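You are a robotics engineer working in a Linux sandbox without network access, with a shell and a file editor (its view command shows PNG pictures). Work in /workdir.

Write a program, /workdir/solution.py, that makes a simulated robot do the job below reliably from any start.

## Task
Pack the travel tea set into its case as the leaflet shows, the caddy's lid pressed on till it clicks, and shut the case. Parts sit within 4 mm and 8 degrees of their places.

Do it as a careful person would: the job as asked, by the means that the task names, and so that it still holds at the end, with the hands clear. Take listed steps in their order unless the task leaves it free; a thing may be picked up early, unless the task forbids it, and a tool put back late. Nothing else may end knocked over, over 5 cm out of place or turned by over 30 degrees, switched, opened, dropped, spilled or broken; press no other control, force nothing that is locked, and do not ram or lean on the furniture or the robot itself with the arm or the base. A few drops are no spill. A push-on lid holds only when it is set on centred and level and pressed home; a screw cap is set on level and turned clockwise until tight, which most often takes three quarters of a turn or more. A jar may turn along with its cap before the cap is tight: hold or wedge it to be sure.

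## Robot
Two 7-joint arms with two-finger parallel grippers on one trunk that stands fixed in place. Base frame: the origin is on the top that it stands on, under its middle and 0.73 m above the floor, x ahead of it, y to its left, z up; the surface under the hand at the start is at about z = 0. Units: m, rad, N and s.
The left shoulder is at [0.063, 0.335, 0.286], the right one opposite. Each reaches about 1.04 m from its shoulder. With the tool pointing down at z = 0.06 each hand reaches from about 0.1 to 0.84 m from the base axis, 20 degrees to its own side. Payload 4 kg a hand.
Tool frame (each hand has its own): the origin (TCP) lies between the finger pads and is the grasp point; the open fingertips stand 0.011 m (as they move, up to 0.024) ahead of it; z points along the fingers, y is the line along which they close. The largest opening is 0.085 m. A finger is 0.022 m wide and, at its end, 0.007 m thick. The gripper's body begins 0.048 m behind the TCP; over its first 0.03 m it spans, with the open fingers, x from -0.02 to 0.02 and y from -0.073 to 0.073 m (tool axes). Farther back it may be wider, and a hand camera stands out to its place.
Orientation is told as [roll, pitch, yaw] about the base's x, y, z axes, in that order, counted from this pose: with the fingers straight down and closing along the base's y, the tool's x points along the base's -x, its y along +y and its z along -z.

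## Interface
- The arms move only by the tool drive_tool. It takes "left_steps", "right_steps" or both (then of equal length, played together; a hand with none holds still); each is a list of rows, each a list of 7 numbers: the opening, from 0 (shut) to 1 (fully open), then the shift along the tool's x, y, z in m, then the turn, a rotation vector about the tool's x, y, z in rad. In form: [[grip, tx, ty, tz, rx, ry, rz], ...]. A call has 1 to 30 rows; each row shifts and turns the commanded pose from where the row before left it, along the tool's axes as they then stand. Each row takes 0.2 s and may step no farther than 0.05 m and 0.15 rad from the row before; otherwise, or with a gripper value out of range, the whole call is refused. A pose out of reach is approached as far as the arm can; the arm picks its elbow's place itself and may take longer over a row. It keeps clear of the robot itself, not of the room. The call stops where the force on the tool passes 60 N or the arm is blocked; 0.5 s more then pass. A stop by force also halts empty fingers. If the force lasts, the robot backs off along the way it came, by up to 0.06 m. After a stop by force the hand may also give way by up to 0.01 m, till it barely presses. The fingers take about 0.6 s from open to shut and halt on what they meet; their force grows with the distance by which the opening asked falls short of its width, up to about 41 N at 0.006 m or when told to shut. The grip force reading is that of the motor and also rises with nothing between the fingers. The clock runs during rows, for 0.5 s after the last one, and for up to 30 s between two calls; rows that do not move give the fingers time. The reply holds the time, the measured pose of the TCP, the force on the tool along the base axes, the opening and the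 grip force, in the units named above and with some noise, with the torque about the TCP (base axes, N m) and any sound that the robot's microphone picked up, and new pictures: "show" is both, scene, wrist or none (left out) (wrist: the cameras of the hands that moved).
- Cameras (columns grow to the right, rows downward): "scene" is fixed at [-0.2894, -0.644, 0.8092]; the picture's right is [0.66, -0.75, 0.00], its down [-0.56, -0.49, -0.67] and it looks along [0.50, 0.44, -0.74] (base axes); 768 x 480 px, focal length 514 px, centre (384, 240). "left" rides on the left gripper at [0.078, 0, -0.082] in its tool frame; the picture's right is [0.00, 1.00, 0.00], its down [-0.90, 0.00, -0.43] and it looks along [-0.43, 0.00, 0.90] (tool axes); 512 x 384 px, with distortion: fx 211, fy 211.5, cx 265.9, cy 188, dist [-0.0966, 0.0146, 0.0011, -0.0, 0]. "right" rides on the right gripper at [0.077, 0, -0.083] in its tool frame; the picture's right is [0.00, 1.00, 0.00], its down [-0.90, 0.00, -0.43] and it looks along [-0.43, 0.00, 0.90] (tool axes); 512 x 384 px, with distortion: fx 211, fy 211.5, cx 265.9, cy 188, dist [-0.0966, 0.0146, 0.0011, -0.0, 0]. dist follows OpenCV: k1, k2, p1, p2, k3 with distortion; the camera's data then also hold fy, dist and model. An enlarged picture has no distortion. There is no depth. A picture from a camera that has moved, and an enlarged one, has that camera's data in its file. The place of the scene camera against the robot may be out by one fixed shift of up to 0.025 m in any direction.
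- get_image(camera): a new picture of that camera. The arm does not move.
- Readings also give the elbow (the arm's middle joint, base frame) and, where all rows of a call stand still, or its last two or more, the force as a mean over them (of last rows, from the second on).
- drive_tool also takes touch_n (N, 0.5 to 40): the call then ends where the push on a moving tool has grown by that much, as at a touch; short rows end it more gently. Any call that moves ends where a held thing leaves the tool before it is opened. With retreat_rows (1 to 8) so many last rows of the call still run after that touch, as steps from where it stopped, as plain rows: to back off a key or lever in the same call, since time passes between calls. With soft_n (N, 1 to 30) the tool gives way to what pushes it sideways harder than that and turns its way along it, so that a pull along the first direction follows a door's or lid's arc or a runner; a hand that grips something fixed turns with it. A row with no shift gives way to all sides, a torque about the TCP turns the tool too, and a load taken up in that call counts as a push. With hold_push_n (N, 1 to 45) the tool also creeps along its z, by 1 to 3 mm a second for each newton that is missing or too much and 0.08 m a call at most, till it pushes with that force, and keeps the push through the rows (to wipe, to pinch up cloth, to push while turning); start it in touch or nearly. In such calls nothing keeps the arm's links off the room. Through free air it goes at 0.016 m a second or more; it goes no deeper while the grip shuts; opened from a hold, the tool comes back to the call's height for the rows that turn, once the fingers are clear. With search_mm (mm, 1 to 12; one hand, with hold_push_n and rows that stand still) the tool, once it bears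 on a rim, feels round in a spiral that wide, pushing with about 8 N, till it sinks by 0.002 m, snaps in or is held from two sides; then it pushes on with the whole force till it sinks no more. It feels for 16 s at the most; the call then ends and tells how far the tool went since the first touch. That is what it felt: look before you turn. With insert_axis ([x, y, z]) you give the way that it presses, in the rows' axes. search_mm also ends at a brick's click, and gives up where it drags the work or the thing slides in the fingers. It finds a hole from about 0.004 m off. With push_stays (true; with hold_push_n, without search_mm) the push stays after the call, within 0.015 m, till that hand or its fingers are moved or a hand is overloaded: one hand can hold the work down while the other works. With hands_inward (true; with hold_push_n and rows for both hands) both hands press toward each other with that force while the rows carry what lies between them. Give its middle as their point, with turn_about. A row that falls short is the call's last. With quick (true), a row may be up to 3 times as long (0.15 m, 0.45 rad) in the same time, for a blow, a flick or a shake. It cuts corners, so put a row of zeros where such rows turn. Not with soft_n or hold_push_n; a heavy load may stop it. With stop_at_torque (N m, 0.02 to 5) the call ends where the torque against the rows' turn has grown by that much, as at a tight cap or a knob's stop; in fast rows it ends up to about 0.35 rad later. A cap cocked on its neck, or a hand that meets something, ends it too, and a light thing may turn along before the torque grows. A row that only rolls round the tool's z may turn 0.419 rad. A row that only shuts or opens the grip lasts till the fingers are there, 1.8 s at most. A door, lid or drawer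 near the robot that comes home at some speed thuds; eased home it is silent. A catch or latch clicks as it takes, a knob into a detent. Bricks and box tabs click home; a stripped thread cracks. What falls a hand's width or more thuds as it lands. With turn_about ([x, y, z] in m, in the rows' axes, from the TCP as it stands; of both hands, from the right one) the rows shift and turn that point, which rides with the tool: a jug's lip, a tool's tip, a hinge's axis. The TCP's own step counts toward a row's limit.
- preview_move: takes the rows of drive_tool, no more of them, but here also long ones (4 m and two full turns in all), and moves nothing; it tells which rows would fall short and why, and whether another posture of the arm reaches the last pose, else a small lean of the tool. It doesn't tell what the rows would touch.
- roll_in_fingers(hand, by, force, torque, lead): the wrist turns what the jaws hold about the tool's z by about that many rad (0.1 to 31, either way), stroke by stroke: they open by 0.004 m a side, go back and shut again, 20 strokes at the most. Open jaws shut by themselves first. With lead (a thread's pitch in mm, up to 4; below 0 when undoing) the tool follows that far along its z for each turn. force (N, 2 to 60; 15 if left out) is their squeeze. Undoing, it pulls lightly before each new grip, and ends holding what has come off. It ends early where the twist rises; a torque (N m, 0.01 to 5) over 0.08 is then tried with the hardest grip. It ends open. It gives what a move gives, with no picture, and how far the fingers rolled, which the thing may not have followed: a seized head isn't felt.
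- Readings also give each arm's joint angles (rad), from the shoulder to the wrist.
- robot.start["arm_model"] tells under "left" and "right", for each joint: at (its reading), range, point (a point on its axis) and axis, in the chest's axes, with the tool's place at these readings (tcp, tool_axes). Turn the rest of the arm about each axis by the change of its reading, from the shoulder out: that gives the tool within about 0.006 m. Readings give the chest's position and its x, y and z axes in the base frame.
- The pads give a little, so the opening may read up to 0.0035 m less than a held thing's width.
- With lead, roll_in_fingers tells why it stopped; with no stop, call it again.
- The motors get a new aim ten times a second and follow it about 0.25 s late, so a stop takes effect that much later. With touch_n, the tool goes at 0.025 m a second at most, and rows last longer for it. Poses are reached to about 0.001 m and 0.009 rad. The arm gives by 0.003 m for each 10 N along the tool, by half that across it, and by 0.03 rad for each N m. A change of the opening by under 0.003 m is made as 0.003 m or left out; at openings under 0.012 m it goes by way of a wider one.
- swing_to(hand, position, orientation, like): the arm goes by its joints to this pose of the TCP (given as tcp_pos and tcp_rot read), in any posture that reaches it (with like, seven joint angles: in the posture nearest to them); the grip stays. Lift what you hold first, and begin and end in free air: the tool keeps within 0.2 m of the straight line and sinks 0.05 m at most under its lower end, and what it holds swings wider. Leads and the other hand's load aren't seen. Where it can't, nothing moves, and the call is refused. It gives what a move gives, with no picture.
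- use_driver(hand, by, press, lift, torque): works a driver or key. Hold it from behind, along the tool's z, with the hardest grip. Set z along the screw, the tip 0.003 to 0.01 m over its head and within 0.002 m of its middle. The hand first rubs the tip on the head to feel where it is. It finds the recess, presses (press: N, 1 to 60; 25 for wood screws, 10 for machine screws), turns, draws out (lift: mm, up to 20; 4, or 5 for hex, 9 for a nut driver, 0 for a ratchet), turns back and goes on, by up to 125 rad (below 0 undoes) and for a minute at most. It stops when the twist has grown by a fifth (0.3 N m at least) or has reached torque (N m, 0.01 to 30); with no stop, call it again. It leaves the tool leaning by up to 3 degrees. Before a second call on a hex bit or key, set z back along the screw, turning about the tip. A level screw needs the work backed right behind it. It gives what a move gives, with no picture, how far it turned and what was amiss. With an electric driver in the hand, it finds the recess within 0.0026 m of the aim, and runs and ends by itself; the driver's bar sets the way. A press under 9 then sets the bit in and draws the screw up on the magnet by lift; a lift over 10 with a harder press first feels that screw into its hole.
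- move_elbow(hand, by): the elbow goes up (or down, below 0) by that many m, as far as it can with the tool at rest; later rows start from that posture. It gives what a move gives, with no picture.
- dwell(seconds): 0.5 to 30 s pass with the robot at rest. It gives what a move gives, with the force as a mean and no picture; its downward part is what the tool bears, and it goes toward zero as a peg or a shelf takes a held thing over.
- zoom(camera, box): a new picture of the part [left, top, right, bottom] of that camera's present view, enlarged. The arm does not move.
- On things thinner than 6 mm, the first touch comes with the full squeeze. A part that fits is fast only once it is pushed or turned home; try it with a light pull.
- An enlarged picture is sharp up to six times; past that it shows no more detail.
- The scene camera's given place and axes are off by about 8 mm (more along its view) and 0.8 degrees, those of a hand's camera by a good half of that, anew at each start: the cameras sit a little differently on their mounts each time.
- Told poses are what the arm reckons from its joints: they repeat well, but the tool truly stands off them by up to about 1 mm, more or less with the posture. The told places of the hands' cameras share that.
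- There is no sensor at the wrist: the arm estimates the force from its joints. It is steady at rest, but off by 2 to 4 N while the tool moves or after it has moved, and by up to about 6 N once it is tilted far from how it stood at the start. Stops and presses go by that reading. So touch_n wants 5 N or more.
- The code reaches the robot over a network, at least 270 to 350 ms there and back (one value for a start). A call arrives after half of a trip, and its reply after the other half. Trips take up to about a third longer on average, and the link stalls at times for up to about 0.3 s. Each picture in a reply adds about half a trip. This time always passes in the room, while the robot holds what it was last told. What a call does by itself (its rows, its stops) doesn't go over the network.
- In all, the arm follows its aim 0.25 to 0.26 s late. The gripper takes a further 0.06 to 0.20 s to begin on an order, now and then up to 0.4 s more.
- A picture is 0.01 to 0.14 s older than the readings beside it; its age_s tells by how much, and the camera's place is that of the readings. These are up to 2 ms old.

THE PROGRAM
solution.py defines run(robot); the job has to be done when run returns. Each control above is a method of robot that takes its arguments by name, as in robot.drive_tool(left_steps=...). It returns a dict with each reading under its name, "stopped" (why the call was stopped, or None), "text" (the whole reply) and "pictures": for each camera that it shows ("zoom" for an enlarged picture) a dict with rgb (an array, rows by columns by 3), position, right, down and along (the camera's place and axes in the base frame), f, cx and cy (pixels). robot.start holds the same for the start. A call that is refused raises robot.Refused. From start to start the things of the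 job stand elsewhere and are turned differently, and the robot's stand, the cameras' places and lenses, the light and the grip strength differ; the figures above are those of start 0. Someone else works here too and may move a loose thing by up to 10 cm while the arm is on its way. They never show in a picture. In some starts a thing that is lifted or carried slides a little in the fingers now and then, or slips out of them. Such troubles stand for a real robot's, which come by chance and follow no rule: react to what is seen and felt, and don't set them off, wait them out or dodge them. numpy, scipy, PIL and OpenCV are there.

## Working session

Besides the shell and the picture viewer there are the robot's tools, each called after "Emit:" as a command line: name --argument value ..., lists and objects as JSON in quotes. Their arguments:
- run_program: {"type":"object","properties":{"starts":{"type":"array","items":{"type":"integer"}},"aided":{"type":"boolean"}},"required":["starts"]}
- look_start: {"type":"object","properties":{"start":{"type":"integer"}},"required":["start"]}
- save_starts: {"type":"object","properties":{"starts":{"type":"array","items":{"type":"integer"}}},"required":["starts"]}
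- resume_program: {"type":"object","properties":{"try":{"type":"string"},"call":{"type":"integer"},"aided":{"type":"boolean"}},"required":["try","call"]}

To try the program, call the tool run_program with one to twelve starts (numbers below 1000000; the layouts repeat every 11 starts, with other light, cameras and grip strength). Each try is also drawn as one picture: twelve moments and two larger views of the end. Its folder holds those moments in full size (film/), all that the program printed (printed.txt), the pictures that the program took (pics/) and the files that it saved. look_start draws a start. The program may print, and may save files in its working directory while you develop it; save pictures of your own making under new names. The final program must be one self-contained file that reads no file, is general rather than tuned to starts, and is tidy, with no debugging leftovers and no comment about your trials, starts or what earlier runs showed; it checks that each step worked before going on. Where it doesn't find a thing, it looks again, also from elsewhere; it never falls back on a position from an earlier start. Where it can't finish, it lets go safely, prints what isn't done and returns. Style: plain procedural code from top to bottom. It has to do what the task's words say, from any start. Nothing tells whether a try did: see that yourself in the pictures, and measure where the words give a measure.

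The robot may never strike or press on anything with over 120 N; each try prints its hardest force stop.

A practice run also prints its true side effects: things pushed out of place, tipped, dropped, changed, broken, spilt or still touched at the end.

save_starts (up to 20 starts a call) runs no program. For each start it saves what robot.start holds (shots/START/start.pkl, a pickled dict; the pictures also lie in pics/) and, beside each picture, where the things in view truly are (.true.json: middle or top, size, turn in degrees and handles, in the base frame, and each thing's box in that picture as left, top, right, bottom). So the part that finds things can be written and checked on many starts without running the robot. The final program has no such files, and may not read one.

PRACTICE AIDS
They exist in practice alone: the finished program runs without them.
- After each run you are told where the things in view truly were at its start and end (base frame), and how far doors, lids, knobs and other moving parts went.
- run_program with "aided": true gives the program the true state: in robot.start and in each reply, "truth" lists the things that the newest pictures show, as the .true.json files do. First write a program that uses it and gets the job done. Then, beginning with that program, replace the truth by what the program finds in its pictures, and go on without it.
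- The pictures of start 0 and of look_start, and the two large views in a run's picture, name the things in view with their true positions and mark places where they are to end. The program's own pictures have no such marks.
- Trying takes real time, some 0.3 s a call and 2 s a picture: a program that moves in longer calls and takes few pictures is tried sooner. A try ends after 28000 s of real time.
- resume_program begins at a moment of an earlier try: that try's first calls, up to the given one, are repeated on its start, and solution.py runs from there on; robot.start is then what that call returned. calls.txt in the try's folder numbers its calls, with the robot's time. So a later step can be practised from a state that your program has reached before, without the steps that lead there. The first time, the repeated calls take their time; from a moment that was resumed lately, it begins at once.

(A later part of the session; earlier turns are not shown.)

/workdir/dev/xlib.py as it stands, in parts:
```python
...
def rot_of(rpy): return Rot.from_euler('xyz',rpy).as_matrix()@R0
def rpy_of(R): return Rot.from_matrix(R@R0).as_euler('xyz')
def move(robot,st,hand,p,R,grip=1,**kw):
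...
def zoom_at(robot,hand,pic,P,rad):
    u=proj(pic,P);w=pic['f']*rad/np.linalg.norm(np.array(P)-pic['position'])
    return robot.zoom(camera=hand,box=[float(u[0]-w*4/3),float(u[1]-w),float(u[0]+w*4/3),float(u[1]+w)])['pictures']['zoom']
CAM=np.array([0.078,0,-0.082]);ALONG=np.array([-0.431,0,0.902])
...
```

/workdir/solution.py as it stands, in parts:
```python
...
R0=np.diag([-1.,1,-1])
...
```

View /workdir/pics/a.png

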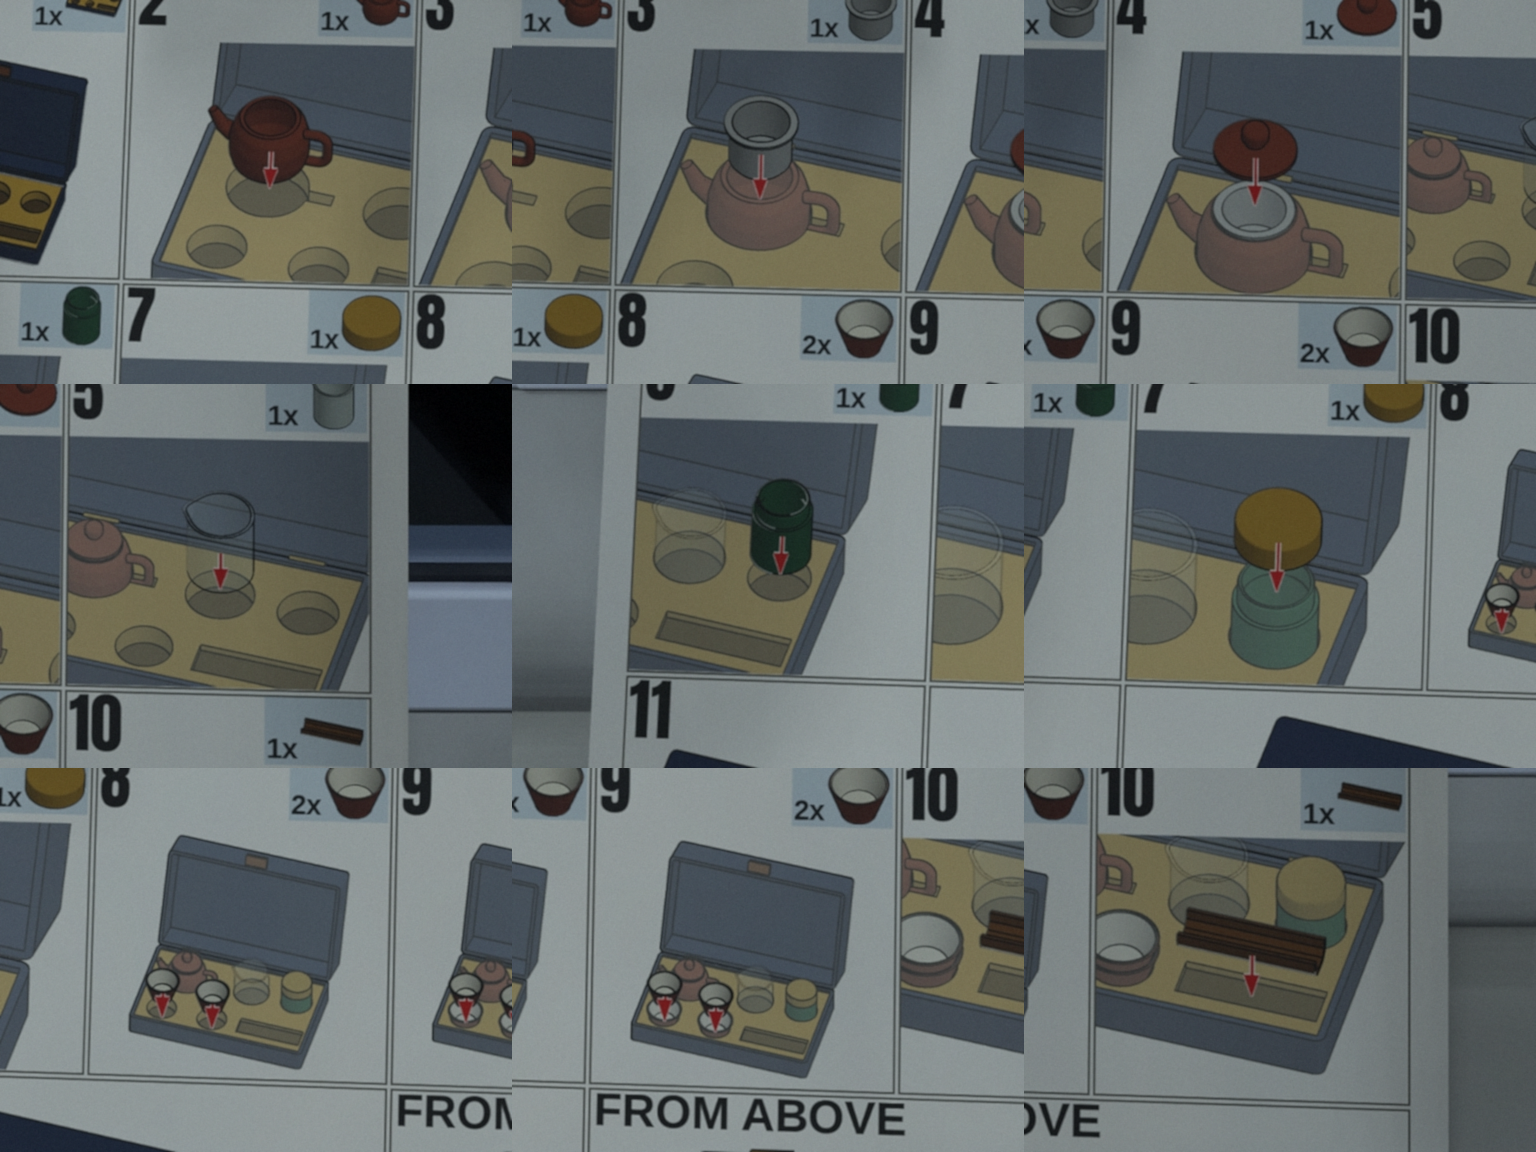

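View /workdir/pics/b.png

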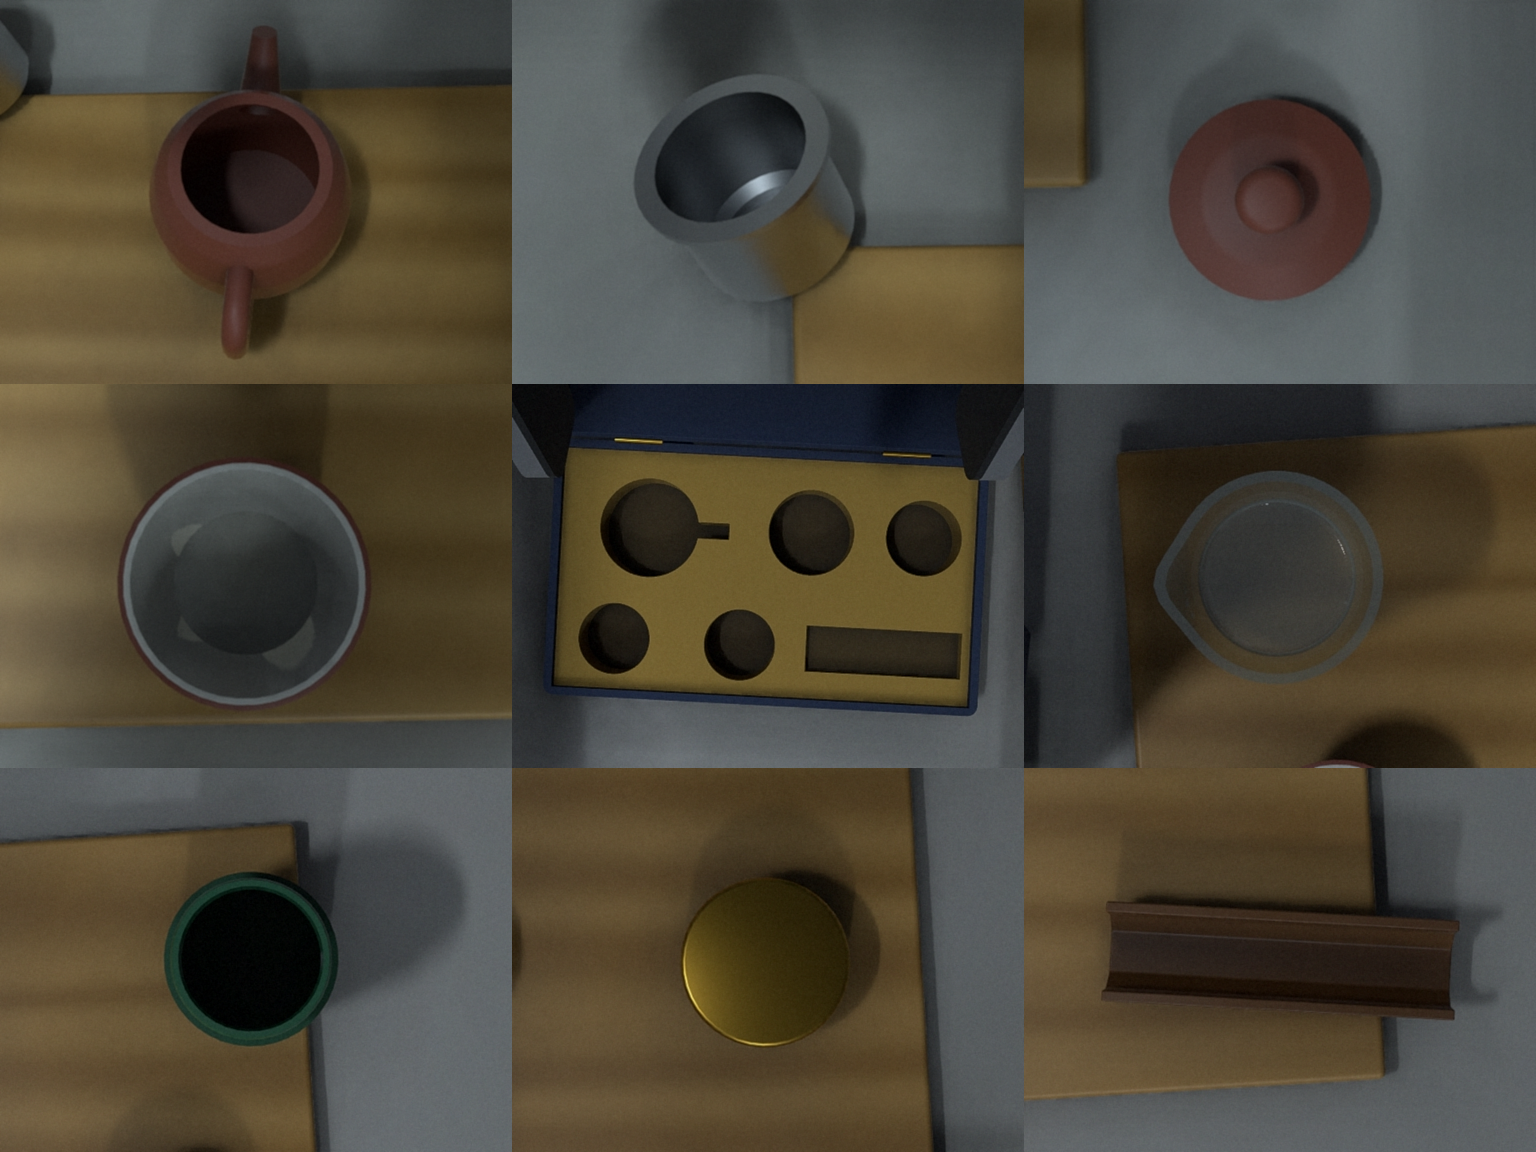

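```bash
cd /workdir; cat dev/xlib.py > solution.py; cat >> solution.py <<'EOF'
def run(robot):
    st=robot.start
    out={}
    T={}
    for t in st['truth'] if isinstance(st['truth'],list) else []:
        print(t); break
    print(type(st['truth']), str(st['truth'])[:600])
    r=robot.preview_move(left_steps=[[1,0,0,0.1,0,0,0],[1,-0.4,0,0,0,0,0],[1,0,0,0,0,0,3.0]])
    print(r.keys());print(r['text'])
    r=robot.preview_move(left_steps=[[1,0.1,0,0.1,0,0,0],[1,0,0,0,0,0,-3.0]])
    print(r['text'])
    r=robot.preview_move(left_steps=[[1,0,-0.25,0,0,0,0],[1,0.1,-0.25,0,0,0,0]])
    print(r['text'])
    # viewer: right hand looks along +y horizontally
    Rv=rot_of([0,-1.125,np.pi/2])
    C=np.array([0.33,-0.2,0.33])
    st=robot.swing_to(hand='right',position=[float(x) for x in C-Rv@CAM],orientation=[float(x) for x in rpy_of(Rv)])
    print(st['text'])
    items={'pot':([0.277,-0.032,0.036],96),'plid':([0.416,0.004,0.044],90),'inf':([0.436,0.156,0.048],90),'cup':([0.241,0.068,0.045],90)}
    for k,(P,yaw) in items.items():
        R=rot_of([0,0,np.radians(yaw)]);P=np.array(P)
        st=move(robot,st,'left',[P[0],P[1]+0.03,0.3],R)
        st=move(robot,st,'left',[P[0],P[1],0.1],R)
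        st=move(robot,st,'left',P,R)
        st=robot.drive_tool(left_steps=[[0,0,0,0,0,0,0]])
        print(k,st['left_opening'],st['left_finger_force'])
        st=move(robot,st,'left',[P[0],P[1],0.15],R,0)
        st=move(robot,st,'left',[0.33,0.06,0.35],R,0,show='wrist')
        print(k,st['left_opening'],st['left_finger_force'])
        out[k+'_hand']=zoom_at(robot,'left',st['pictures']['left'],[0.33,0.06,0.335],0.04)
        pic=robot.get_image(camera='right')['pictures']['right']
        out[k]=zoom_at(robot,'right',pic,[0.33,0.06,0.33],0.04)
        if k=='inf': out['grip1']=zoom_at(robot,'right',pic,[0.33,0.06,0.43],0.12)
        st=move(robot,st,'left',[0.33,0.06,0.35],rot_of([0,0,0]),0)
        if k=='inf': out['grip2']=zoom_at(robot,'right',pic,[0.33,0.06,0.43],0.12)
        out[k+'2']=zoom_at(robot,'right',pic,[0.33,0.06,0.33],0.04)
        st=move(robot,st,'left',[P[0],P[1]+0.03,0.3],R,0)
        st=move(robot,st,'left',[P[0],P[1],0.1],R,0)
        st=move(robot,st,'left',P+[0,0,0.001],R,0)
        st=robot.drive_tool(left_steps=[[1,0,0,0,0,0,0]])
        st=move(robot,st,'left',[P[0],P[1],0.2],R)
    st=move(robot,st,'left',[0.33,0.06,0.35],rot_of([0,0,np.pi/2]))
    out['grip3']=zoom_at(robot,'right',pic,[0.33,0.06,0.43],0.12)
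    st=move(robot,st,'left',[0.33,0.06,0.22],rot_of([0,0,np.pi/2]))
    out['grip4']=zoom_at(robot,'right',pic,[0.33,0.06,0.31],0.12)
    st=move(robot,st,'left',[0.33,0.06,0.22],rot_of([0,0,0]))
    out['grip5']=zoom_at(robot,'right',pic,[0.33,0.06,0.31],0.12)
    pickle.dump(out,open('out.pkl','wb'))
EOF
```

```text
(no output)
```

Emit:
run_program --starts '[10]' --aided true

```text
start 10: the program crashed; ended at 78 s after 46 calls; force stops 0; side effects: set basket is still touched; picture: runs/005_start10/film.png
truly, at the start (base frame, m): travel tea case middle [0.282, -0.237, 0.015], turned -82.0 degrees; little clay pot middle [0.277, -0.032, 0.024], turned 96.0 degrees; infuser basket middle [0.436, 0.156, 0.024], turned -134.0 degrees; clay pot lid middle [0.416, 0.004, 0.02], turned 124.0 degrees; glass tea pitcher middle [0.413, -0.44, 0.039], turned -90.0 degrees; small tea caddy middle [0.31, -0.595, 0.036], turned -123.0 degrees; small clay cup middle [0.241, 0.068, 0.024], turned 96.0 degrees; small clay cup middle [0.232, -0.466, 0.024], turned 173.0 degrees; small clay cup middle [0.328, -0.43, 0.024], turned -90.0 degrees; bamboo tea scoop middle [0.205, -0.583, 0.014], turned 53.0 degrees; caddy lid middle [0.431, -0.573, 0.016], turned 172.0 degrees; travel tea case lid middle [0.416, -0.219, 0.093], turned to 108.0 degrees (shut 0.0, open 108.0); tea set leaflet middle [0.61, 0.13, 0.133], turned -90.0 degrees; second tea set board middle [0.333, -0.5, 0.004], turned -90.0 degrees; first tea set board middle [0.341, 0.107, 0.004], turned -92.0 degrees
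truly, at the end (base frame, m): travel tea case middle [0.281, -0.241, 0.015], turned -83.0 degrees; little clay pot middle [0.277, -0.036, 0.024], turned 97.0 degrees; infuser basket middle [0.33, 0.061, 0.326], turned -134.0 degrees; clay pot lid middle [0.418, 0.003, 0.02], turned 124.0 degrees; glass tea pitcher middle [0.413, -0.44, 0.039], turned -90.0 degrees; small tea caddy middle [0.31, -0.595, 0.036], turned -123.0 degrees; small clay cup middle [0.267, 0.145, 0.024], turned -16.0 degrees; small clay cup middle [0.241, 0.068, 0.024], turned 96.0 degrees; small clay cup middle [0.232, -0.466, 0.024], turned 173.0 degrees; small clay cup middle [0.328, -0.43, 0.024], turned -90.0 degrees; bamboo tea scoop middle [0.205, -0.583, 0.014], turned 53.0 degrees; caddy lid middle [0.431, -0.573, 0.016], turned 172.0 degrees; travel tea case lid middle [0.415, -0.226, 0.093], turned to 108.0 degrees (shut 0.0, open 108.0); first tea set board middle [0.341, 0.107, 0.004], turned -92.0 degrees; tea set leaflet middle [0.61, 0.13, 0.133], turned -90.0 degrees
truly, parts that move: travel tea case lid turns from 0 (shut) to 108 (open) degrees: 108 at the start, 108 to 108 on the way, 108 at the end
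0035, 0.1504] [0.005, -0.002, 1.567] [0.787, 0.569, 0.075, 1.614, -0.051, 0.967, 0.88] None
left [0.33 0.06 0.35] [0.3289, 0.0607, 0.3498] [0.0, 0.002, 1.569] [0.813, 0.162, 0.038, 1.541, -0.007, 1.436, 0.799] None
plid 0.0137 22.3
left [0.33 0.06 0.35] [0.331, 0.0599, 0.3491] [0.0, -0.002, 0.005] [0.703, 0.173, -0.094, 1.532, 0.017, 1.436, 2.337] None
left [0.416 0.034 0.3  ] [0.416, 0.0336, 0.3003] [0.0, 0.002, 1.572] [0.813, 0.379, 0.183, 1.412, -0.07, 1.358, 0.941] None
left [0.416 0.004 0.1  ] [0.415, 0.0046, 0.0992] [0.002, -0.001, 1.571] [0.833, 0.642, 0.145, 1.682, -0.117, 0.829, 0.934] None
left [0.416 0.004 0.045] [0.4167, 0.0044, 0.0454] [0.002, -0.001, 1.571] [0.815, 0.738, 0.122, 1.716, -0.126, 0.698, 0.942] None
left [0.416 0.004 0.2  ] [0.4157, 0.004, 0.2006] [-0.002, 0.002, 1.571] [0.84, 0.501, 0.154, 1.552, -0.084, 1.093, 0.904] None
left [0.436 0.186 0.3  ] [0.436, 0.1851, 0.2997] [0.0, 0.002, 1.569] [0.564, 0.239, 0.257, 1.613, -0.063, 1.297, 1.274] None
left [0.436 0.156 0.1  ] [0.437, 0.1573, 0.1003] [-0.002, 0.002, 1.569] [0.572, 0.527, 0.206, 1.92, -0.159, 0.709, 1.299] None
left [0.436 0.156 0.048] [0.4358, 0.1563, 0.0474] [0.002, -0.007, 1.569] [0.553, 0.637, 0.169, 1.957, -0.18, 0.567, 1.309] None
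inf 0.0403 23.2
left [0.436 0.156 0.15 ] [0.4351, 0.1557, 0.1494] [-0.003, -0.002, 1.578] [0.581, 0.436, 0.202, 1.864, -0.108, 0.85, 1.237] None
left [0.33 0.06 0.35] [0.3295, 0.0606, 0.3499] [0.004, -0.003, 1.569] [0.864, 0.168, 0.099, 1.536, -0.016, 1.445, 0.808] None
inf 0.0403 23.1
Traceback (most recent call last):
  File "solution.py", line 61, in run
    if k=='inf': out['grip1']=zoom_at(robot,'right',pic,[0.33,0.06,0.43],0.12)
                              ~~~~~~~^^^^^^^^^^^^^^^^^^^^^^^^^^^^^^^^^^^^^^^^^
  File "solution.py", line 25, in zoom_at
    return robot.zoom(camera=hand,box=[float(u[0]-w*4/3),float(u[1]-w),float(u[0]+w*4/3),float(u[1]+w)])['pictures']['zoom']
           ~~~~~~~~~~^^^^^^^^^^^^^^^^^^^^^^^^^^^^^^^^^^^^^^^^^^^^^^^^^^^^^^^^^^^^^^^^^^^^^^^^^^^^^^^^^^^
Refused: 447.2220886720687 is not a number from 0 to 384
```

Emit:
save_starts --starts '[11,12,19]'

```text
shots/11: start.pkl, pics/000_scene.true.json, pics/000_right.true.json, pics/000_left.true.json
shots/12: start.pkl, pics/000_scene.true.json, pics/000_right.true.json, pics/000_left.true.json
shots/19: start.pkl, pics/000_scene.true.json, pics/000_right.true.json, pics/000_left.true.json
```

```bash
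cd /workdir/runs/005_start10; head -c 4500 printed.txt; grep -E "^(pot|plid|inf) " printed.txt; ls pics | grep zoom.png | tr '\n' ' '; python3 -c "
from PIL import Image
import glob,json
fs=sorted(glob.glob('pics/*zoom.png'))
W=Image.new('RGB',(1536,1152))
for n,k in enumerate(fs[:9]):
    W.paste(Image.open(k).rotate(180),(n%3*512,n//3*384))
W.save('/workdir/pics/a.png')
for a,b in ((0,11),(1,12),(8,19)):
  for s in (a,b):
    print(s,[(t['centre'],t.get('yaw')) for t in json.load(open(f'/workdir/shots/{s}/pics/000_scene.true.json'))['things']][:4])
"
```

```text
{'name': 'travel tea case', 'centre': [0.282, -0.237, 0.015], 'size': [0.26, 0.154, 0.03], 'yaw': -82.0, 'tilt': 0, 'foot_top_z': [0.0, 0.03]}
<class 'list'> [{'name': 'travel tea case', 'centre': [0.282, -0.237, 0.015], 'size': [0.26, 0.154, 0.03], 'yaw': -82.0, 'tilt': 0, 'foot_top_z': [0.0, 0.03]}, {'name': 'little clay pot', 'centre': [0.277, -0.032, 0.024], 'size': [0.094, 0.058, 0.047], 'yaw': 96.0, 'tilt': 0, 'foot_top_z': [0.0, 0.047]}, {'name': 'infuser basket', 'centre': [0.436, 0.156, 0.024], 'size': [0.042, 0.042, 0.032], 'yaw': -134.0, 'tilt': 0, 'foot_top_z': [0.008, 0.04]}, {'name': 'clay pot lid', 'centre': [0.416, 0.004, 0.02], 'size': [0.043, 0.043, 0.024], 'yaw': 124.0, 'tilt': 0, 'foot_top_z': [0.008, 0.033]}, {'name': 'glass te
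dict_keys(['stopped', 'text', 'left hand would fall short', 'truth', 'pictures'])
left hand would fall short: row 2, 3 (row 2: joint 4 at its end (1 is at the shoulder); short by 0.291 m and 0.0 rad; no clear posture reaches the last pose from here)
every row is in reach
left hand would fall short: row 1, 2 (row 1: joint 4 at its end (1 is at the shoulder); short by 0.179 m and 0.0 rad; no clear posture reaches the last pose from here)
time_s: 6.5
left_tcp_pos: [0.5402, -0.0578, 0.2911]
left_tcp_rot: [0.0, 0.0, 0.0]
left_wrist_force: [0.3, 0.0, 0.3]
left_moment: [0.0, 0.06, -0.04]
left_opening: 0.0852
left_finger_force: 0.0
left_joint angles: [0.623, 0.817, -0.173, 0.681, 0.126, 1.651, 2.41]
left_elbow: [0.3121, 0.156, 0.5747]
right_tcp_pos: [0.3297, -0.0924, 0.3648]
right_tcp_rot: [0.0, -1.12, 1.572]
right_wrist_force: [-0.8, 0.1, 2.7]
right_moment: [-0.41, -0.26, -0.06]
right_opening: 0.0852
right_finger_force: 0.0
right_joint angles: [-0.33, 0.091, -0.188, 2.194, -1.122, 1.372, -0.871]
right_elbow: [0.093, -0.3472, 0.705]
chest position: [0.0, 0.0, 0.2858]
chest axes: [[1.0, 0.0, 0.0], [0.0, 1.0, 0.0], [0.0, 0.0, 1.0]]
left [ 0.277 -0.002  0.3  ] [0.2764, -0.0018, 0.2997] [-0.002, -0.004, 1.675] [1.021, 0.225, 0.037, 1.623, -0.003, 1.293, 0.482] None
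left [ 0.277 -0.032  0.1  ] [0.2842, -0.0464, 0.1788] [-0.021, 0.168, 1.67] [0.986, 0.351, -0.003, 1.899, -0.086, 0.737, 0.539] stopped in row 5 (right hand): the arm was blocked (hand on the other arm); the commanded pose is now the measured one
left [ 0.277 -0.032  0.036] [0.2785, -0.0301, 0.0392] [-0.002, -0.032, 1.672] [1.068, 0.672, 0.051, 1.909, -0.03, 0.588, 0.466] None
pot 0.0581 23.1
left [ 0.277 -0.032  0.15 ] [0.2774, -0.0327, 0.1489] [-0.003, -0.007, 1.681] [1.059, 0.457, 0.038, 1.824, -0.014, 0.866, 0.445] None
left [0.33 0.06 0.35] [0.3307, 0.0614, 0.3503] [0.004, 0.002, 1.679] [0.831, 0.164, 0.068, 1.536, -0.016, 1.44, 0.702] None
pot 0.0581 22.6
left [0.33 0.06 0.35] [0.3303, 0.0594, 0.3506] [0.0, -0.003, -0.004] [0.717, 0.169, -0.082, 1.531, 0.017, 1.438, 2.344] None
left [ 0.277 -0.002  0.3  ] [0.2765, -0.0028, 0.2994] [0.0, -0.002, 1.672] [1.042, 0.227, 0.065, 1.625, -0.014, 1.293, 0.494] None
left [ 0.277 -0.032  0.1  ] [0.2766, -0.0321, 0.1007] [-0.002, 0.004, 1.679] [1.065, 0.534, 0.052, 1.894, -0.04, 0.712, 0.471] None
left [ 0.277 -0.032  0.037] [0.277, -0.0321, 0.0383] [0.0, 0.004, 1.679] [1.051, 0.663, 0.035, 1.937, -0.044, 0.539, 0.476] None
left [ 0.277 -0.032  0.2  ] [0.2774, -0.0323, 0.1993] [0.002, -0.003, 1.674] [1.044, 0.382, 0.024, 1.749, -0.01, 1.012, 0.45] None
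left [0.416 0.034 0.3  ] [0.4169, 0.0335, 0.2995] [0.005, 0.004, 1.567] [0.742, 0.382, 0.084, 1.405, -0.038, 1.358, 0.918] None
left [0.416 0.004 0.1  ] [0.4166, 0.0038, 0.0994] [-0.005, 0.0, 1.568] [0.785, 0.641, 0.07, 1.679, -0.052, 0.82, 0.88] None
left [0.416 0.004 0.044] [0.416, 0.005, 0.0444] [0.0, -0.004, 1.578] [0.777, 0.738, 0.058, 1.717, -0.056, 0.691, 0.873] None
plid 0.0137 22.5
left [0.416 0.004 0.15 ] [0.4158, 0.0035, 0.1504] [0.005, -0.002, 1.567] [0.787, 0.569, 0.075, 1.614, -0.051, 0.967, 0.88] None
left [0.33 0.06 0.35] [0.3289, 0.0607, 0.3498] [0.0, 0.002, 1.569] [0.813, 0.162, 0.038, 1.541, -0.007, 1.436, 0.799] None
plid 0.0137 22.3
left [0.33 0.06 0.35] [0.331, 0.0599, 0.3491] [0.0, -0.002, 0.005] [0.703, 0.173, -0.094, 1.532, 0.017, 1.436, 2.337] None
left [0.416 0.034 0.3  ] [0.416, 0.0336, 0.3003] [0.0, 0.002, 1.572] [0.813, 0.379, 0.183, 1.412, -0.07, 1.358, 0.941] None
left [0.416 0.004 0.1  ] [0.415, 0.0046, 0.0992] [0.002, -0.001, 1.571] [0.833, 0.642, 0.145, 1.682, -0.117, 0.829, 0.934] None
left [0.416 0.004 0.045] [0.4167, 0.0044, 0.0454] [0.002, -0.001, 1.571] [0.815, 0.738, 0.122, 1.716, -0.126, 0.pot 0.0581 23.1
pot 0.0581 22.6
plid 0.0137 22.5
plid 0.0137 22.3
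inf 0.0403 23.2
inf 0.0403 23.1
014_zoom.png 016_zoom.png 019_zoom.png 034_zoom.png 036_zoom.png 039_zoom.png 055_zoom.png 057_zoom.png 0 [([0.215, -0.223, 0.015], -89.0), ([0.243, -0.021, 0.026], -72.0), ([0.236, 0.199, 0.024], 61.0), ([0.224, 0.098, 0.02], 51.0)]
11 [([0.215, -0.223, 0.015], -89.0), ([0.243, -0.021, 0.026], -72.0), ([0.224, 0.098, 0.02], 51.0), ([0.317, -0.427, 0.039], -33.0)]
1 [([0.236, -0.112, 0.015], 177.0), ([0.378, 0.175, 0.032], -54.0), ([0.388, 0.349, 0.024], 136.0), ([0.285, 0.128, 0.012], -72.0)]
12 [([0.236, -0.112, 0.015], 177.0), ([0.378, 0.175, 0.032], -54.0), ([0.388, 0.349, 0.024], 136.0), ([0.285, 0.128, 0.012], -72.0)]
8 [([0.471, -0.329, 0.015], 110.0), ([0.308, -0.028, 0.024], 161.0), ([0.148, 0.124, 0.02], -16.0), ([0.324, -0.519, 0.039], -146.0)]
19 [([0.471, -0.329, 0.015], 110.0), ([0.308, -0.028, 0.024], 161.0), ([0.244, 0.2, 0.024], -90.0), ([0.148, 0.124, 0.02], -16.0)]
```

View /workdir/pics/a.png

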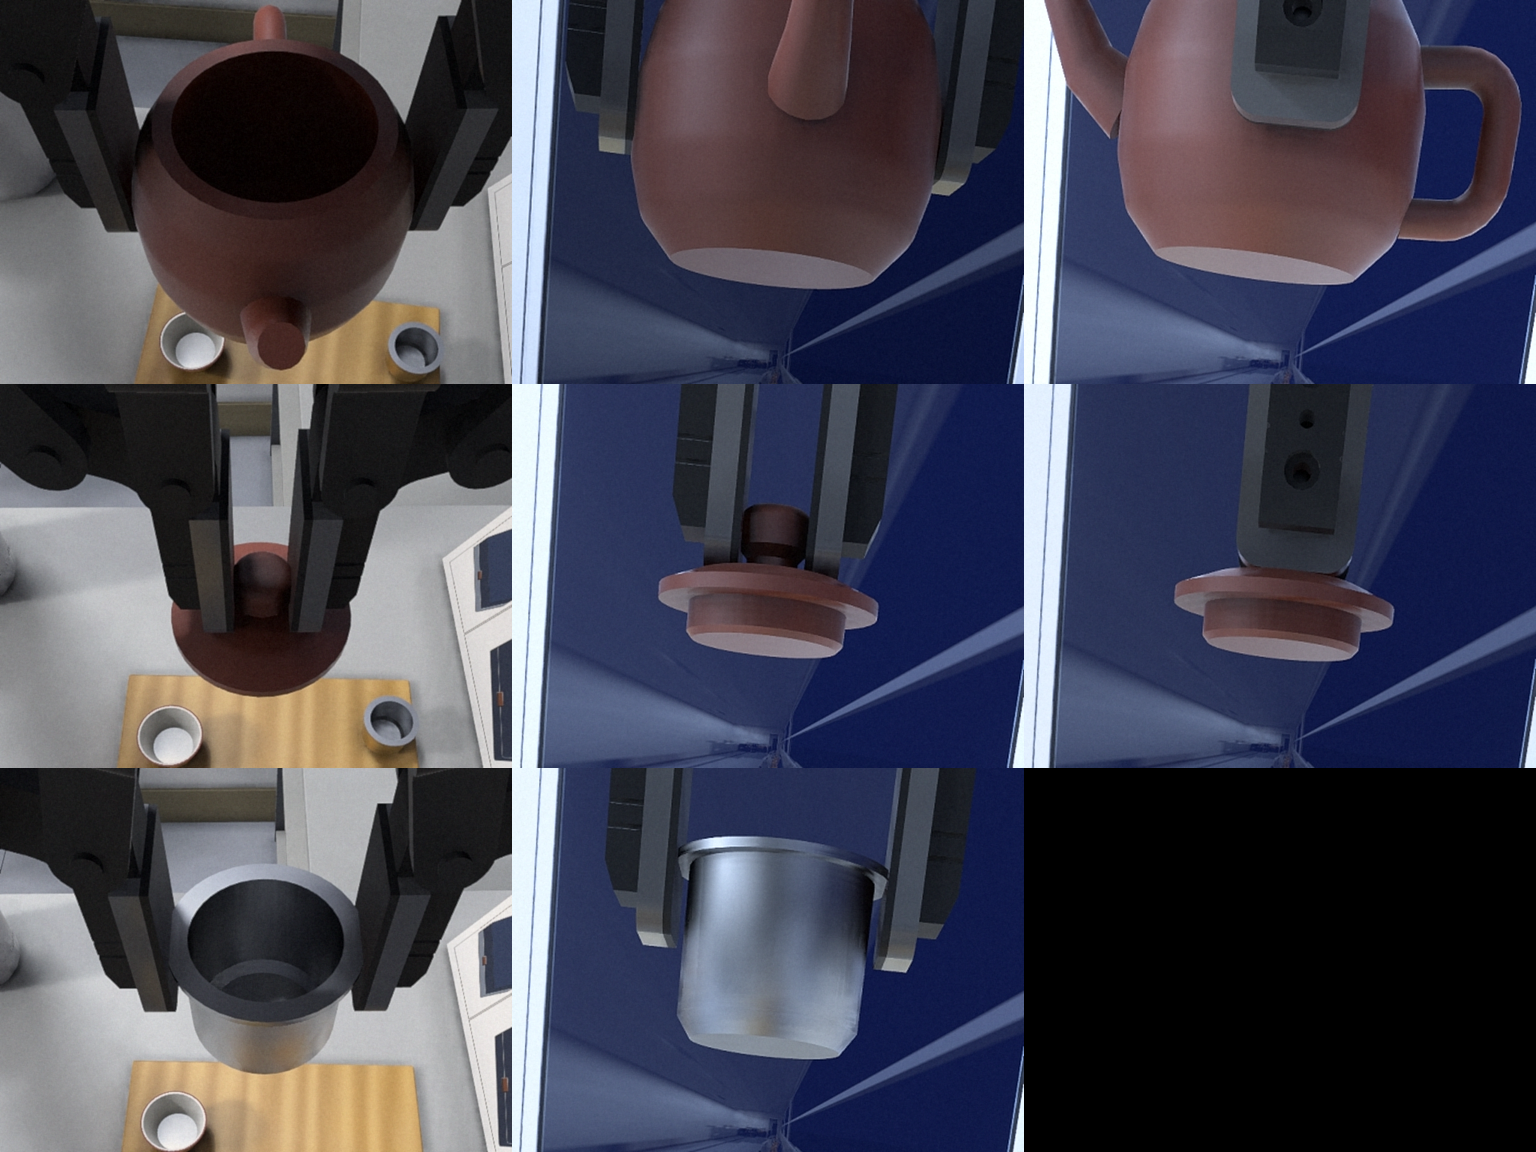

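```bash
cd /workdir; cat > dev/base.py <<'EOF'
import numpy as np, pickle, cv2
from scipy.spatial.transform import Rotation as Rot
UP=np.array([0.,0,1]); R0=np.diag([-1.,1,-1])
CAM=np.array([0.078,0,-0.082]);ALONG=np.array([-0.431,0,0.902])
G={}
def turn(v): return Rot.from_rotvec(v).as_matrix()
def rot_of(rpy): return Rot.from_euler('xyz',rpy).as_matrix()@R0
def rpy_of(R): return Rot.from_matrix(R@R0).as_euler('xyz')
def pose(R,p):
    T=np.eye(4);T[:3,:3]=R;T[:3,3]=p;return T
def P_(p,pitch=0,yaw=0): return pose(rot_of([0,pitch,yaw]),p)
def tool(h): return pose(rot_of(G['now'][h+'_tcp_rot']),G['now'][h+'_tcp_pos'])
def begin(robot):
    G['robot']=robot;G['now']=robot.start;G['aim']={h:tool(h) for h in('left','right')};G['grip']={'left':1.,'right':1.};G['out']=[]
def go(h,Ts,step=0.045,**kw):
    if not isinstance(Ts,list): Ts=[Ts]
    rows=[];A=G['aim'][h]
    for B in Ts:
        rv=Rot.from_matrix(A[:3,:3].T@B[:3,:3]).as_rotvec();d=B[:3,3]-A[:3,3]
        n=int(max(1,np.ceil(np.linalg.norm(d)/step),np.ceil(np.linalg.norm(rv)/0.14)))
        for i in range(n): rows.append([float(x) for x in [G['grip'][h],*((A[:3,:3]@turn(rv*i/n)).T@d/n),*(rv/n)]])
        A=B
    for i in range(0,len(rows),30):
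        r=G['now']=G['robot'].drive_tool(**{h+'_steps':rows[i:i+30]},**kw)
        if r['stopped']:
            print('STOP',r['stopped']);G['aim'][h]=tool(h);return r
    G['aim'][h]=A
    E=np.linalg.inv(A)@tool(h)
    if G.get('verbose',1): print(h,A[:3,3].round(3),'err',((tool(h)-A)[:3,3]*1e3).round(1),(Rot.from_matrix(E[:3,:3]).as_rotvec()*1e3).round(0),r[h+'_joint angles'],r[h+'_wrist_force'])
    return r
def grip(h,g):
    G['grip'][h]=g;G['now']=G['robot'].drive_tool(**{h+'_steps':[[g,0,0,0,0,0,0]]});return G['now']
def swing(h,T,like=None):
    kw={} if like is None else {'like':[float(x) for x in like]}
    G['now']=G['robot'].swing_to(hand=h,position=[float(x) for x in T[:3,3]],orientation=[float(x) for x in rpy_of(T[:3,:3])],**kw);G['aim'][h]=T
    print('swing',h,T[:3,3].round(3),((tool(h)-T)[:3,3]*1e3).round(1),G['now'][h+'_joint angles'],G['now']['stopped'])
def fk(h,q):
    m=G['robot'].start['arm_model'][h];T=np.eye(4);pts=[];ax=[]
    for i in range(7):
        a=np.array(m['axis'][i]);p=np.array(m['point'][i])
        pts.append(T[:3,:3]@p+T[:3,3]);ax.append(T[:3,:3]@a)
        R=turn(a/np.linalg.norm(a)*(q[i]-m['at'][i]));T=T@pose(R,p-R@p)
    T=T@pose(np.array(m['tool_axes']).T,m['tcp']);c=np.array(G['robot'].start['chest position']);T[:3,3]+=c
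    return T,np.array(pts)+c,np.array(ax)
def ik(h,T):
    best=None
    S=np.array([0.06,0.33 if h=='left' else -0.33]);W=T[:3,3]-0.31*T[:3,2];phi=np.arctan2(W[1]-S[1],W[0]-S[0]);s=1 if h=='left' else -1
    yaw=np.arctan2(-T[0,1],T[1,1])
    q=np.array([-s*phi,0.4,0,1.6,0,1.1,s*((phi-yaw)%(2*np.pi)-np.pi)])
    for it in range(60):
        F,p,a=fk(h,q);e=np.r_[T[:3,3]-F[:3,3],Rot.from_matrix(T[:3,:3]@F[:3,:3].T).as_rotvec()]
        J=np.vstack([np.cross(a,F[:3,3]-p).T,a.T]);J[:,2]=0
        d=J.T@np.linalg.solve(J@J.T+1e-4*np.eye(6),e);q+=d*min(1,0.4/np.abs(d).max())
        if np.linalg.norm(e)<1e-4: break
    q[6]=(q[6]+np.pi)%(2*np.pi)-np.pi
    m=np.array(G['robot'].start['arm_model'][h]['range'])
    return q if np.linalg.norm(e)<1e-3 and (q>m[:,0]+0.03).all() and (q<m[:,1]-0.03).all() else None
def shot(h,box=None,tag=''):
    if box is None:
        r=G['robot'].get_image(camera=h);p=r['pictures'][h]
    else:
        r=G['robot'].zoom(camera=h,box=[float(x) for x in np.clip(box,0,[512,384,512,384])]);p=r['pictures']['zoom']
    p=dict(p,hand=h,tag=tag,tool=tool(h),q=G['now'][h+'_joint angles'],opening=G['now'][h+'_opening'],truth=r.get('truth'));G['out'].append(p)
    return p
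def box_at(h,P,rad):
    c=G['robot'].start['pictures'][h];T=tool(h);d=T[:3,:3].T@(np.array(P)-T[:3,3])-CAM
    z=d@ALONG;x=d[1]/z;y=d@[-0.902,0,-0.431]/z;r2=x*x+y*y;k=c['dist'];s=1+k[0]*r2+k[1]*r2*r2
    u,v=c['f']*x*s+c['cx'],c['fy']*y*s+c['cy'];w=c['f']*rad/z
    return [u-w*4/3,v-w,u+w*4/3,v+w]
def campose(P,dist,pitch,yaw,up=0.0):
    R=rot_of([0,pitch,yaw]);a=turn(np.array([0,up,0]))@ALONG
    return pose(R,np.array(P)-dist*R@a-R@CAM)
def dump():
    for p in G['out']: p['rgb']=cv2.imencode('.png',p['rgb'])[1]
    pickle.dump({'pics':G['out'],'start':{k:v for k,v in G['robot'].start.items() if k!='pictures'},'cams':{h:{k:v for k,v in p.items() if k!='rgb'} for h,p in G['robot'].start['pictures'].items()}},open('out.pkl','wb'))
EOF
cat dev/base.py > solution.py; cat >> solution.py <<'EOF'
def jump(h,T):
    q=ik(h,T)
    if q is None: print('no ik',T[:3,3]);return False
    try: swing(h,T,q)
    except G['robot'].Refused as e: print('refused',e);return False
    return True
def run(robot):
    begin(robot)
    park={'left':P_([0.28,0.6,0.4],0,np.pi/2+0.8),'right':P_([0.28,-0.6,0.4],0,-np.pi/2-0.8)}
    for h in park:
        T=tool(h);T[2,3]=0.36;go(h,T)
    for h in park: jump(h,park[h])
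    truth=robot.start['truth']
    case=[t for t in truth if t['name']=='travel tea case'][0];C=np.array(case['centre']);C[2]=0.03;cy=np.radians(case['yaw'])
    for h,ys in (('left',(0.27,0.0)),('right',(-0.28,-0.58))):
        for y in ys:
            if not jump(h,campose([0.31,y,0.03],0.44,0.15,np.pi,0.29)): continue
            shot(h,None,'wide');shot(h,[122,10,410,226],'survey')
            for b in ([122,10,282,130],[250,10,410,130],[122,106,282,226],[250,106,410,226]): shot(h,b,'tile')
        n=0
        for yaw,pitch,d in ((0,0.2,0.38),(np.pi/2,0.2,0.38),(np.pi,0.2,0.38),(-np.pi/2,0.2,0.38),(np.pi/4,-0.2,0.45),(-3*np.pi/4,0.5,0.42)):
            if jump(h,campose(C,d,pitch,cy+np.pi/2+yaw,0.2)): shot(h,box_at(h,C,0.125),'cal')
        jump(h,park[h])
    dump()
EOF
```

```text
(no output)
```

Emit:
run_program --starts '[9]' --aided true

```text
start 9: the program ran to its end; ended at 137 s after 54 calls; force stops 0; side effects: none; picture: runs/007_start9/film.png
truly, at the start (base frame, m): travel tea case middle [0.282, -0.137, 0.015], turned -92.0 degrees; little clay pot middle [0.409, 0.235, 0.032], turned 174.0 degrees; infuser basket middle [0.461, 0.329, 0.021], turned -70.0 degrees; clay pot lid middle [0.217, 0.067, 0.012], turned -53.0 degrees; glass tea pitcher middle [0.422, -0.341, 0.039], turned -86.0 degrees; small tea caddy middle [0.433, -0.491, 0.036], turned 169.0 degrees; small clay cup middle [0.271, 0.328, 0.021], turned -76.0 degrees; small clay cup middle [0.249, 0.225, 0.024], turned 141.0 degrees; small clay cup middle [0.254, -0.343, 0.024], turned -86.0 degrees; small clay cup middle [0.349, -0.357, 0.024], turned 146.0 degrees; bamboo tea scoop middle [0.266, -0.49, 0.016], turned -93.0 degrees; caddy lid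 middle [0.354, -0.468, 0.016], turned -64.0 degrees; travel tea case lid middle [0.418, -0.142, 0.093], turned to 108.0 degrees (shut 0.0, open 108.0); second tea set board middle [0.346, -0.407, 0.004], turned -86.0 degrees; tea set leaflet middle [0.625, 0.256, 0.133], turned -92.0 degrees; first tea set board middle [0.337, 0.214, 0.004], turned -89.0 degrees
truly, at the end (base frame, m): travel tea case middle [0.282, -0.137, 0.015], turned -92.0 degrees; little clay pot middle [0.409, 0.235, 0.032], turned 174.0 degrees; infuser basket middle [0.461, 0.329, 0.021], turned -70.0 degrees; clay pot lid middle [0.217, 0.067, 0.012], turned -53.0 degrees; glass tea pitcher middle [0.422, -0.341, 0.039], turned -86.0 degrees; small tea caddy middle [0.433, -0.491, 0.036], turned 169.0 degrees; small clay cup middle [0.271, 0.328, 0.021], turned -76.0 degrees; small clay cup middle [0.249, 0.225, 0.024], turned 141.0 degrees; small clay cup middle [0.254, -0.343, 0.024], turned -86.0 degrees; small clay cup middle [0.349, -0.357, 0.024], turned 146.0 degrees; bamboo tea scoop middle [0.266, -0.49, 0.016], turned -93.0 degrees; caddy lid middle [0.354, -0.468, 0.016], turned -64.0 degrees; second tea set board middle [0.346, -0.407, 0.004], turned -86.0 degrees
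truly, parts that move: travel tea case lid turns from 0 (shut) to 108 (open) degrees: 108 at the start, 108 to 108 on the way, 108 at the end
left [0.538 0.076 0.36 ] err [-0.7 -0.6  0.2] [0. 0. 0.] [0.295, 0.609, -0.443, 0.89, 0.25, 1.684, 2.505] [0.0, 0.3, -1.1]
right [ 0.47  -0.273  0.36 ] err [-0.9  0.1 -0.1] [-2. -3. -0.] [-0.531, 0.387, -1.004, 1.389, 0.325, 1.536, 2.693] [-0.6, 0.3, -2.1]
swing left [0.28 0.6  0.4 ] [-0.3  0.1  0.3] [-0.798, 0.077, 0.103, 1.48, -0.007, 1.583, 1.67] None
swing right [ 0.28 -0.6   0.4 ] [-0.3  0.1  0.1] [-0.929, 0.08, -0.04, 1.477, 0.002, 1.583, 1.66] None
swing left [0.248 0.27  0.377] [ 0.   0.7 -0.4] [0.363, -0.394, -0.01, 1.939, 0.047, 1.454, -0.37] None
swing left [0.248 0.    0.377] [-0.1 -0.6 -0.8] [1.141, 0.11, -0.024, 1.529, 0.141, 1.445, -1.18] None
swing left [ 0.325 -0.138  0.314] [ 0.  -0.1 -0. ] [0.958, 0.663, -0.016, 0.908, -0.148, 1.689, 2.197] None
swing left [ 0.283 -0.094  0.314] [-0.6  0.1 -0. ] [1.009, 0.29, -0.005, 1.511, -0.119, 1.175, 0.63] None
swing left [ 0.239 -0.136  0.314] [-0.  -0.2  0.5] [1.323, 0.412, 0.005, 1.33, 0.195, 1.346, -1.323] None
swing left [ 0.281 -0.18   0.314] [ 0.1 -0.1 -0.5] [1.222, 0.789, 0.056, 0.67, 0.047, 1.864, -2.702] None
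swing left [ 0.208 -0.206  0.371] [0.4 0.1 0.2] [1.384, 0.738, -0.024, 0.586, 0.195, 1.925, 1.045] None
no ik [ 0.18345576 -0.22889399  0.32701214]
swing left [0.28 0.6  0.4 ] [-0.4 -0.1  0.1] [-0.836, 0.08, 0.063, 1.477, -0.005, 1.588, 1.67] None
swing right [ 0.248 -0.28   0.377] [-0.1  0.2  0.3] [0.307, -0.398, -0.017, 1.937, 0.045, 1.463, -0.323] None
swing right [ 0.248 -0.58   0.377] [-0.1 -0.5  0.4] [-0.962, -0.061, 0.089, 1.702, -0.122, 1.431, 1.066] None
swing right [ 0.325 -0.138  0.314] [-0.3 -0.2 -0.3] [0.48, 0.18, -0.056, 1.66, -0.093, 1.473, 2.588] None
swing right [ 0.283 -0.094  0.314] [ 0.  -0.3 -0.2] [0.962, 0.166, 0.054, 1.676, 0.106, 1.464, -2.529] None
swing right [ 0.239 -0.136  0.314] [ 0.2 -0.2  0.3] [0.984, -0.173, -0.031, 2.011, 0.18, 1.213, -1.107] None
swing right [ 0.281 -0.18   0.314] [-0.2 -0.1  0.1] [0.426, -0.161, 0.038, 2.002, -0.188, 1.225, 1.204] None
no ik [ 0.20797682 -0.20602773  0.37103075]
swing right [ 0.183 -0.229  0.327] [-0.4  0.2 -0.4] [-0.101, -0.792, 0.002, 2.311, -0.386, 1.299, 0.897] None
swing right [ 0.28 -0.6   0.4 ] [ 0.1 -0.7  0.4] [-0.827, 0.08, 0.07, 1.477, -0.003, 1.585, 1.667] None
```

```bash
cd /workdir; cat > dev/io.py <<'EOF'
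EOF
rm dev/io.py; cat > dev/util.py <<'EOF'
import pickle,glob,cv2,numpy as np
def load(run):
    f=glob.glob(f'/workdir/runs/{run}*/out.pkl')[0]
    d=pickle.load(open(f,'rb'))
    for p in d['pics']: p['rgb']=cv2.imdecode(p['rgb'],1)
    return d
def sheet(ims,name='a',cols=3,scale=1.0):
    ims=[cv2.resize(i,None,fx=scale,fy=scale,interpolation=cv2.INTER_AREA) if scale!=1 else i for i in ims]
    h=max(i.shape[0] for i in ims);w=max(i.shape[1] for i in ims)
    W=np.zeros((h*((len(ims)+cols-1)//cols),w*cols,3),np.uint8)
    for n,i in enumerate(ims): W[n//cols*h:n//cols*h+i.shape[0],n%cols*w:n%cols*w+i.shape[1]]=i
    cv2.imwrite(f'/workdir/pics/{name}.png',W[...,::-1])
EOF
cd dev; python3 -c "
from util import *
d=load('006')
print([(p['tag'],p['rgb'].shape[:2],round(p['f'])) for p in d['pics']])
sheet([p['rgb'] for p in d['pics'] if p['tag'] in('survey',)]+[p['rgb'] for p in d['pics'] if p['tag'] in('cal',)][:8],cols=4,scale=0.75)"
```

```text
Traceback (most recent call last):
  File "<string>", line 3, in <module>
    d=load('006')
  File "/workdir/dev/util.py", line 3, in load
    f=glob.glob(f'/workdir/runs/{run}*/out.pkl')[0]
      ~~~~~~~~~~~~~~~~~~~~~~~~~~~~~~~~~~~~~~~~~~^^^
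IndexError: list index out of range
```

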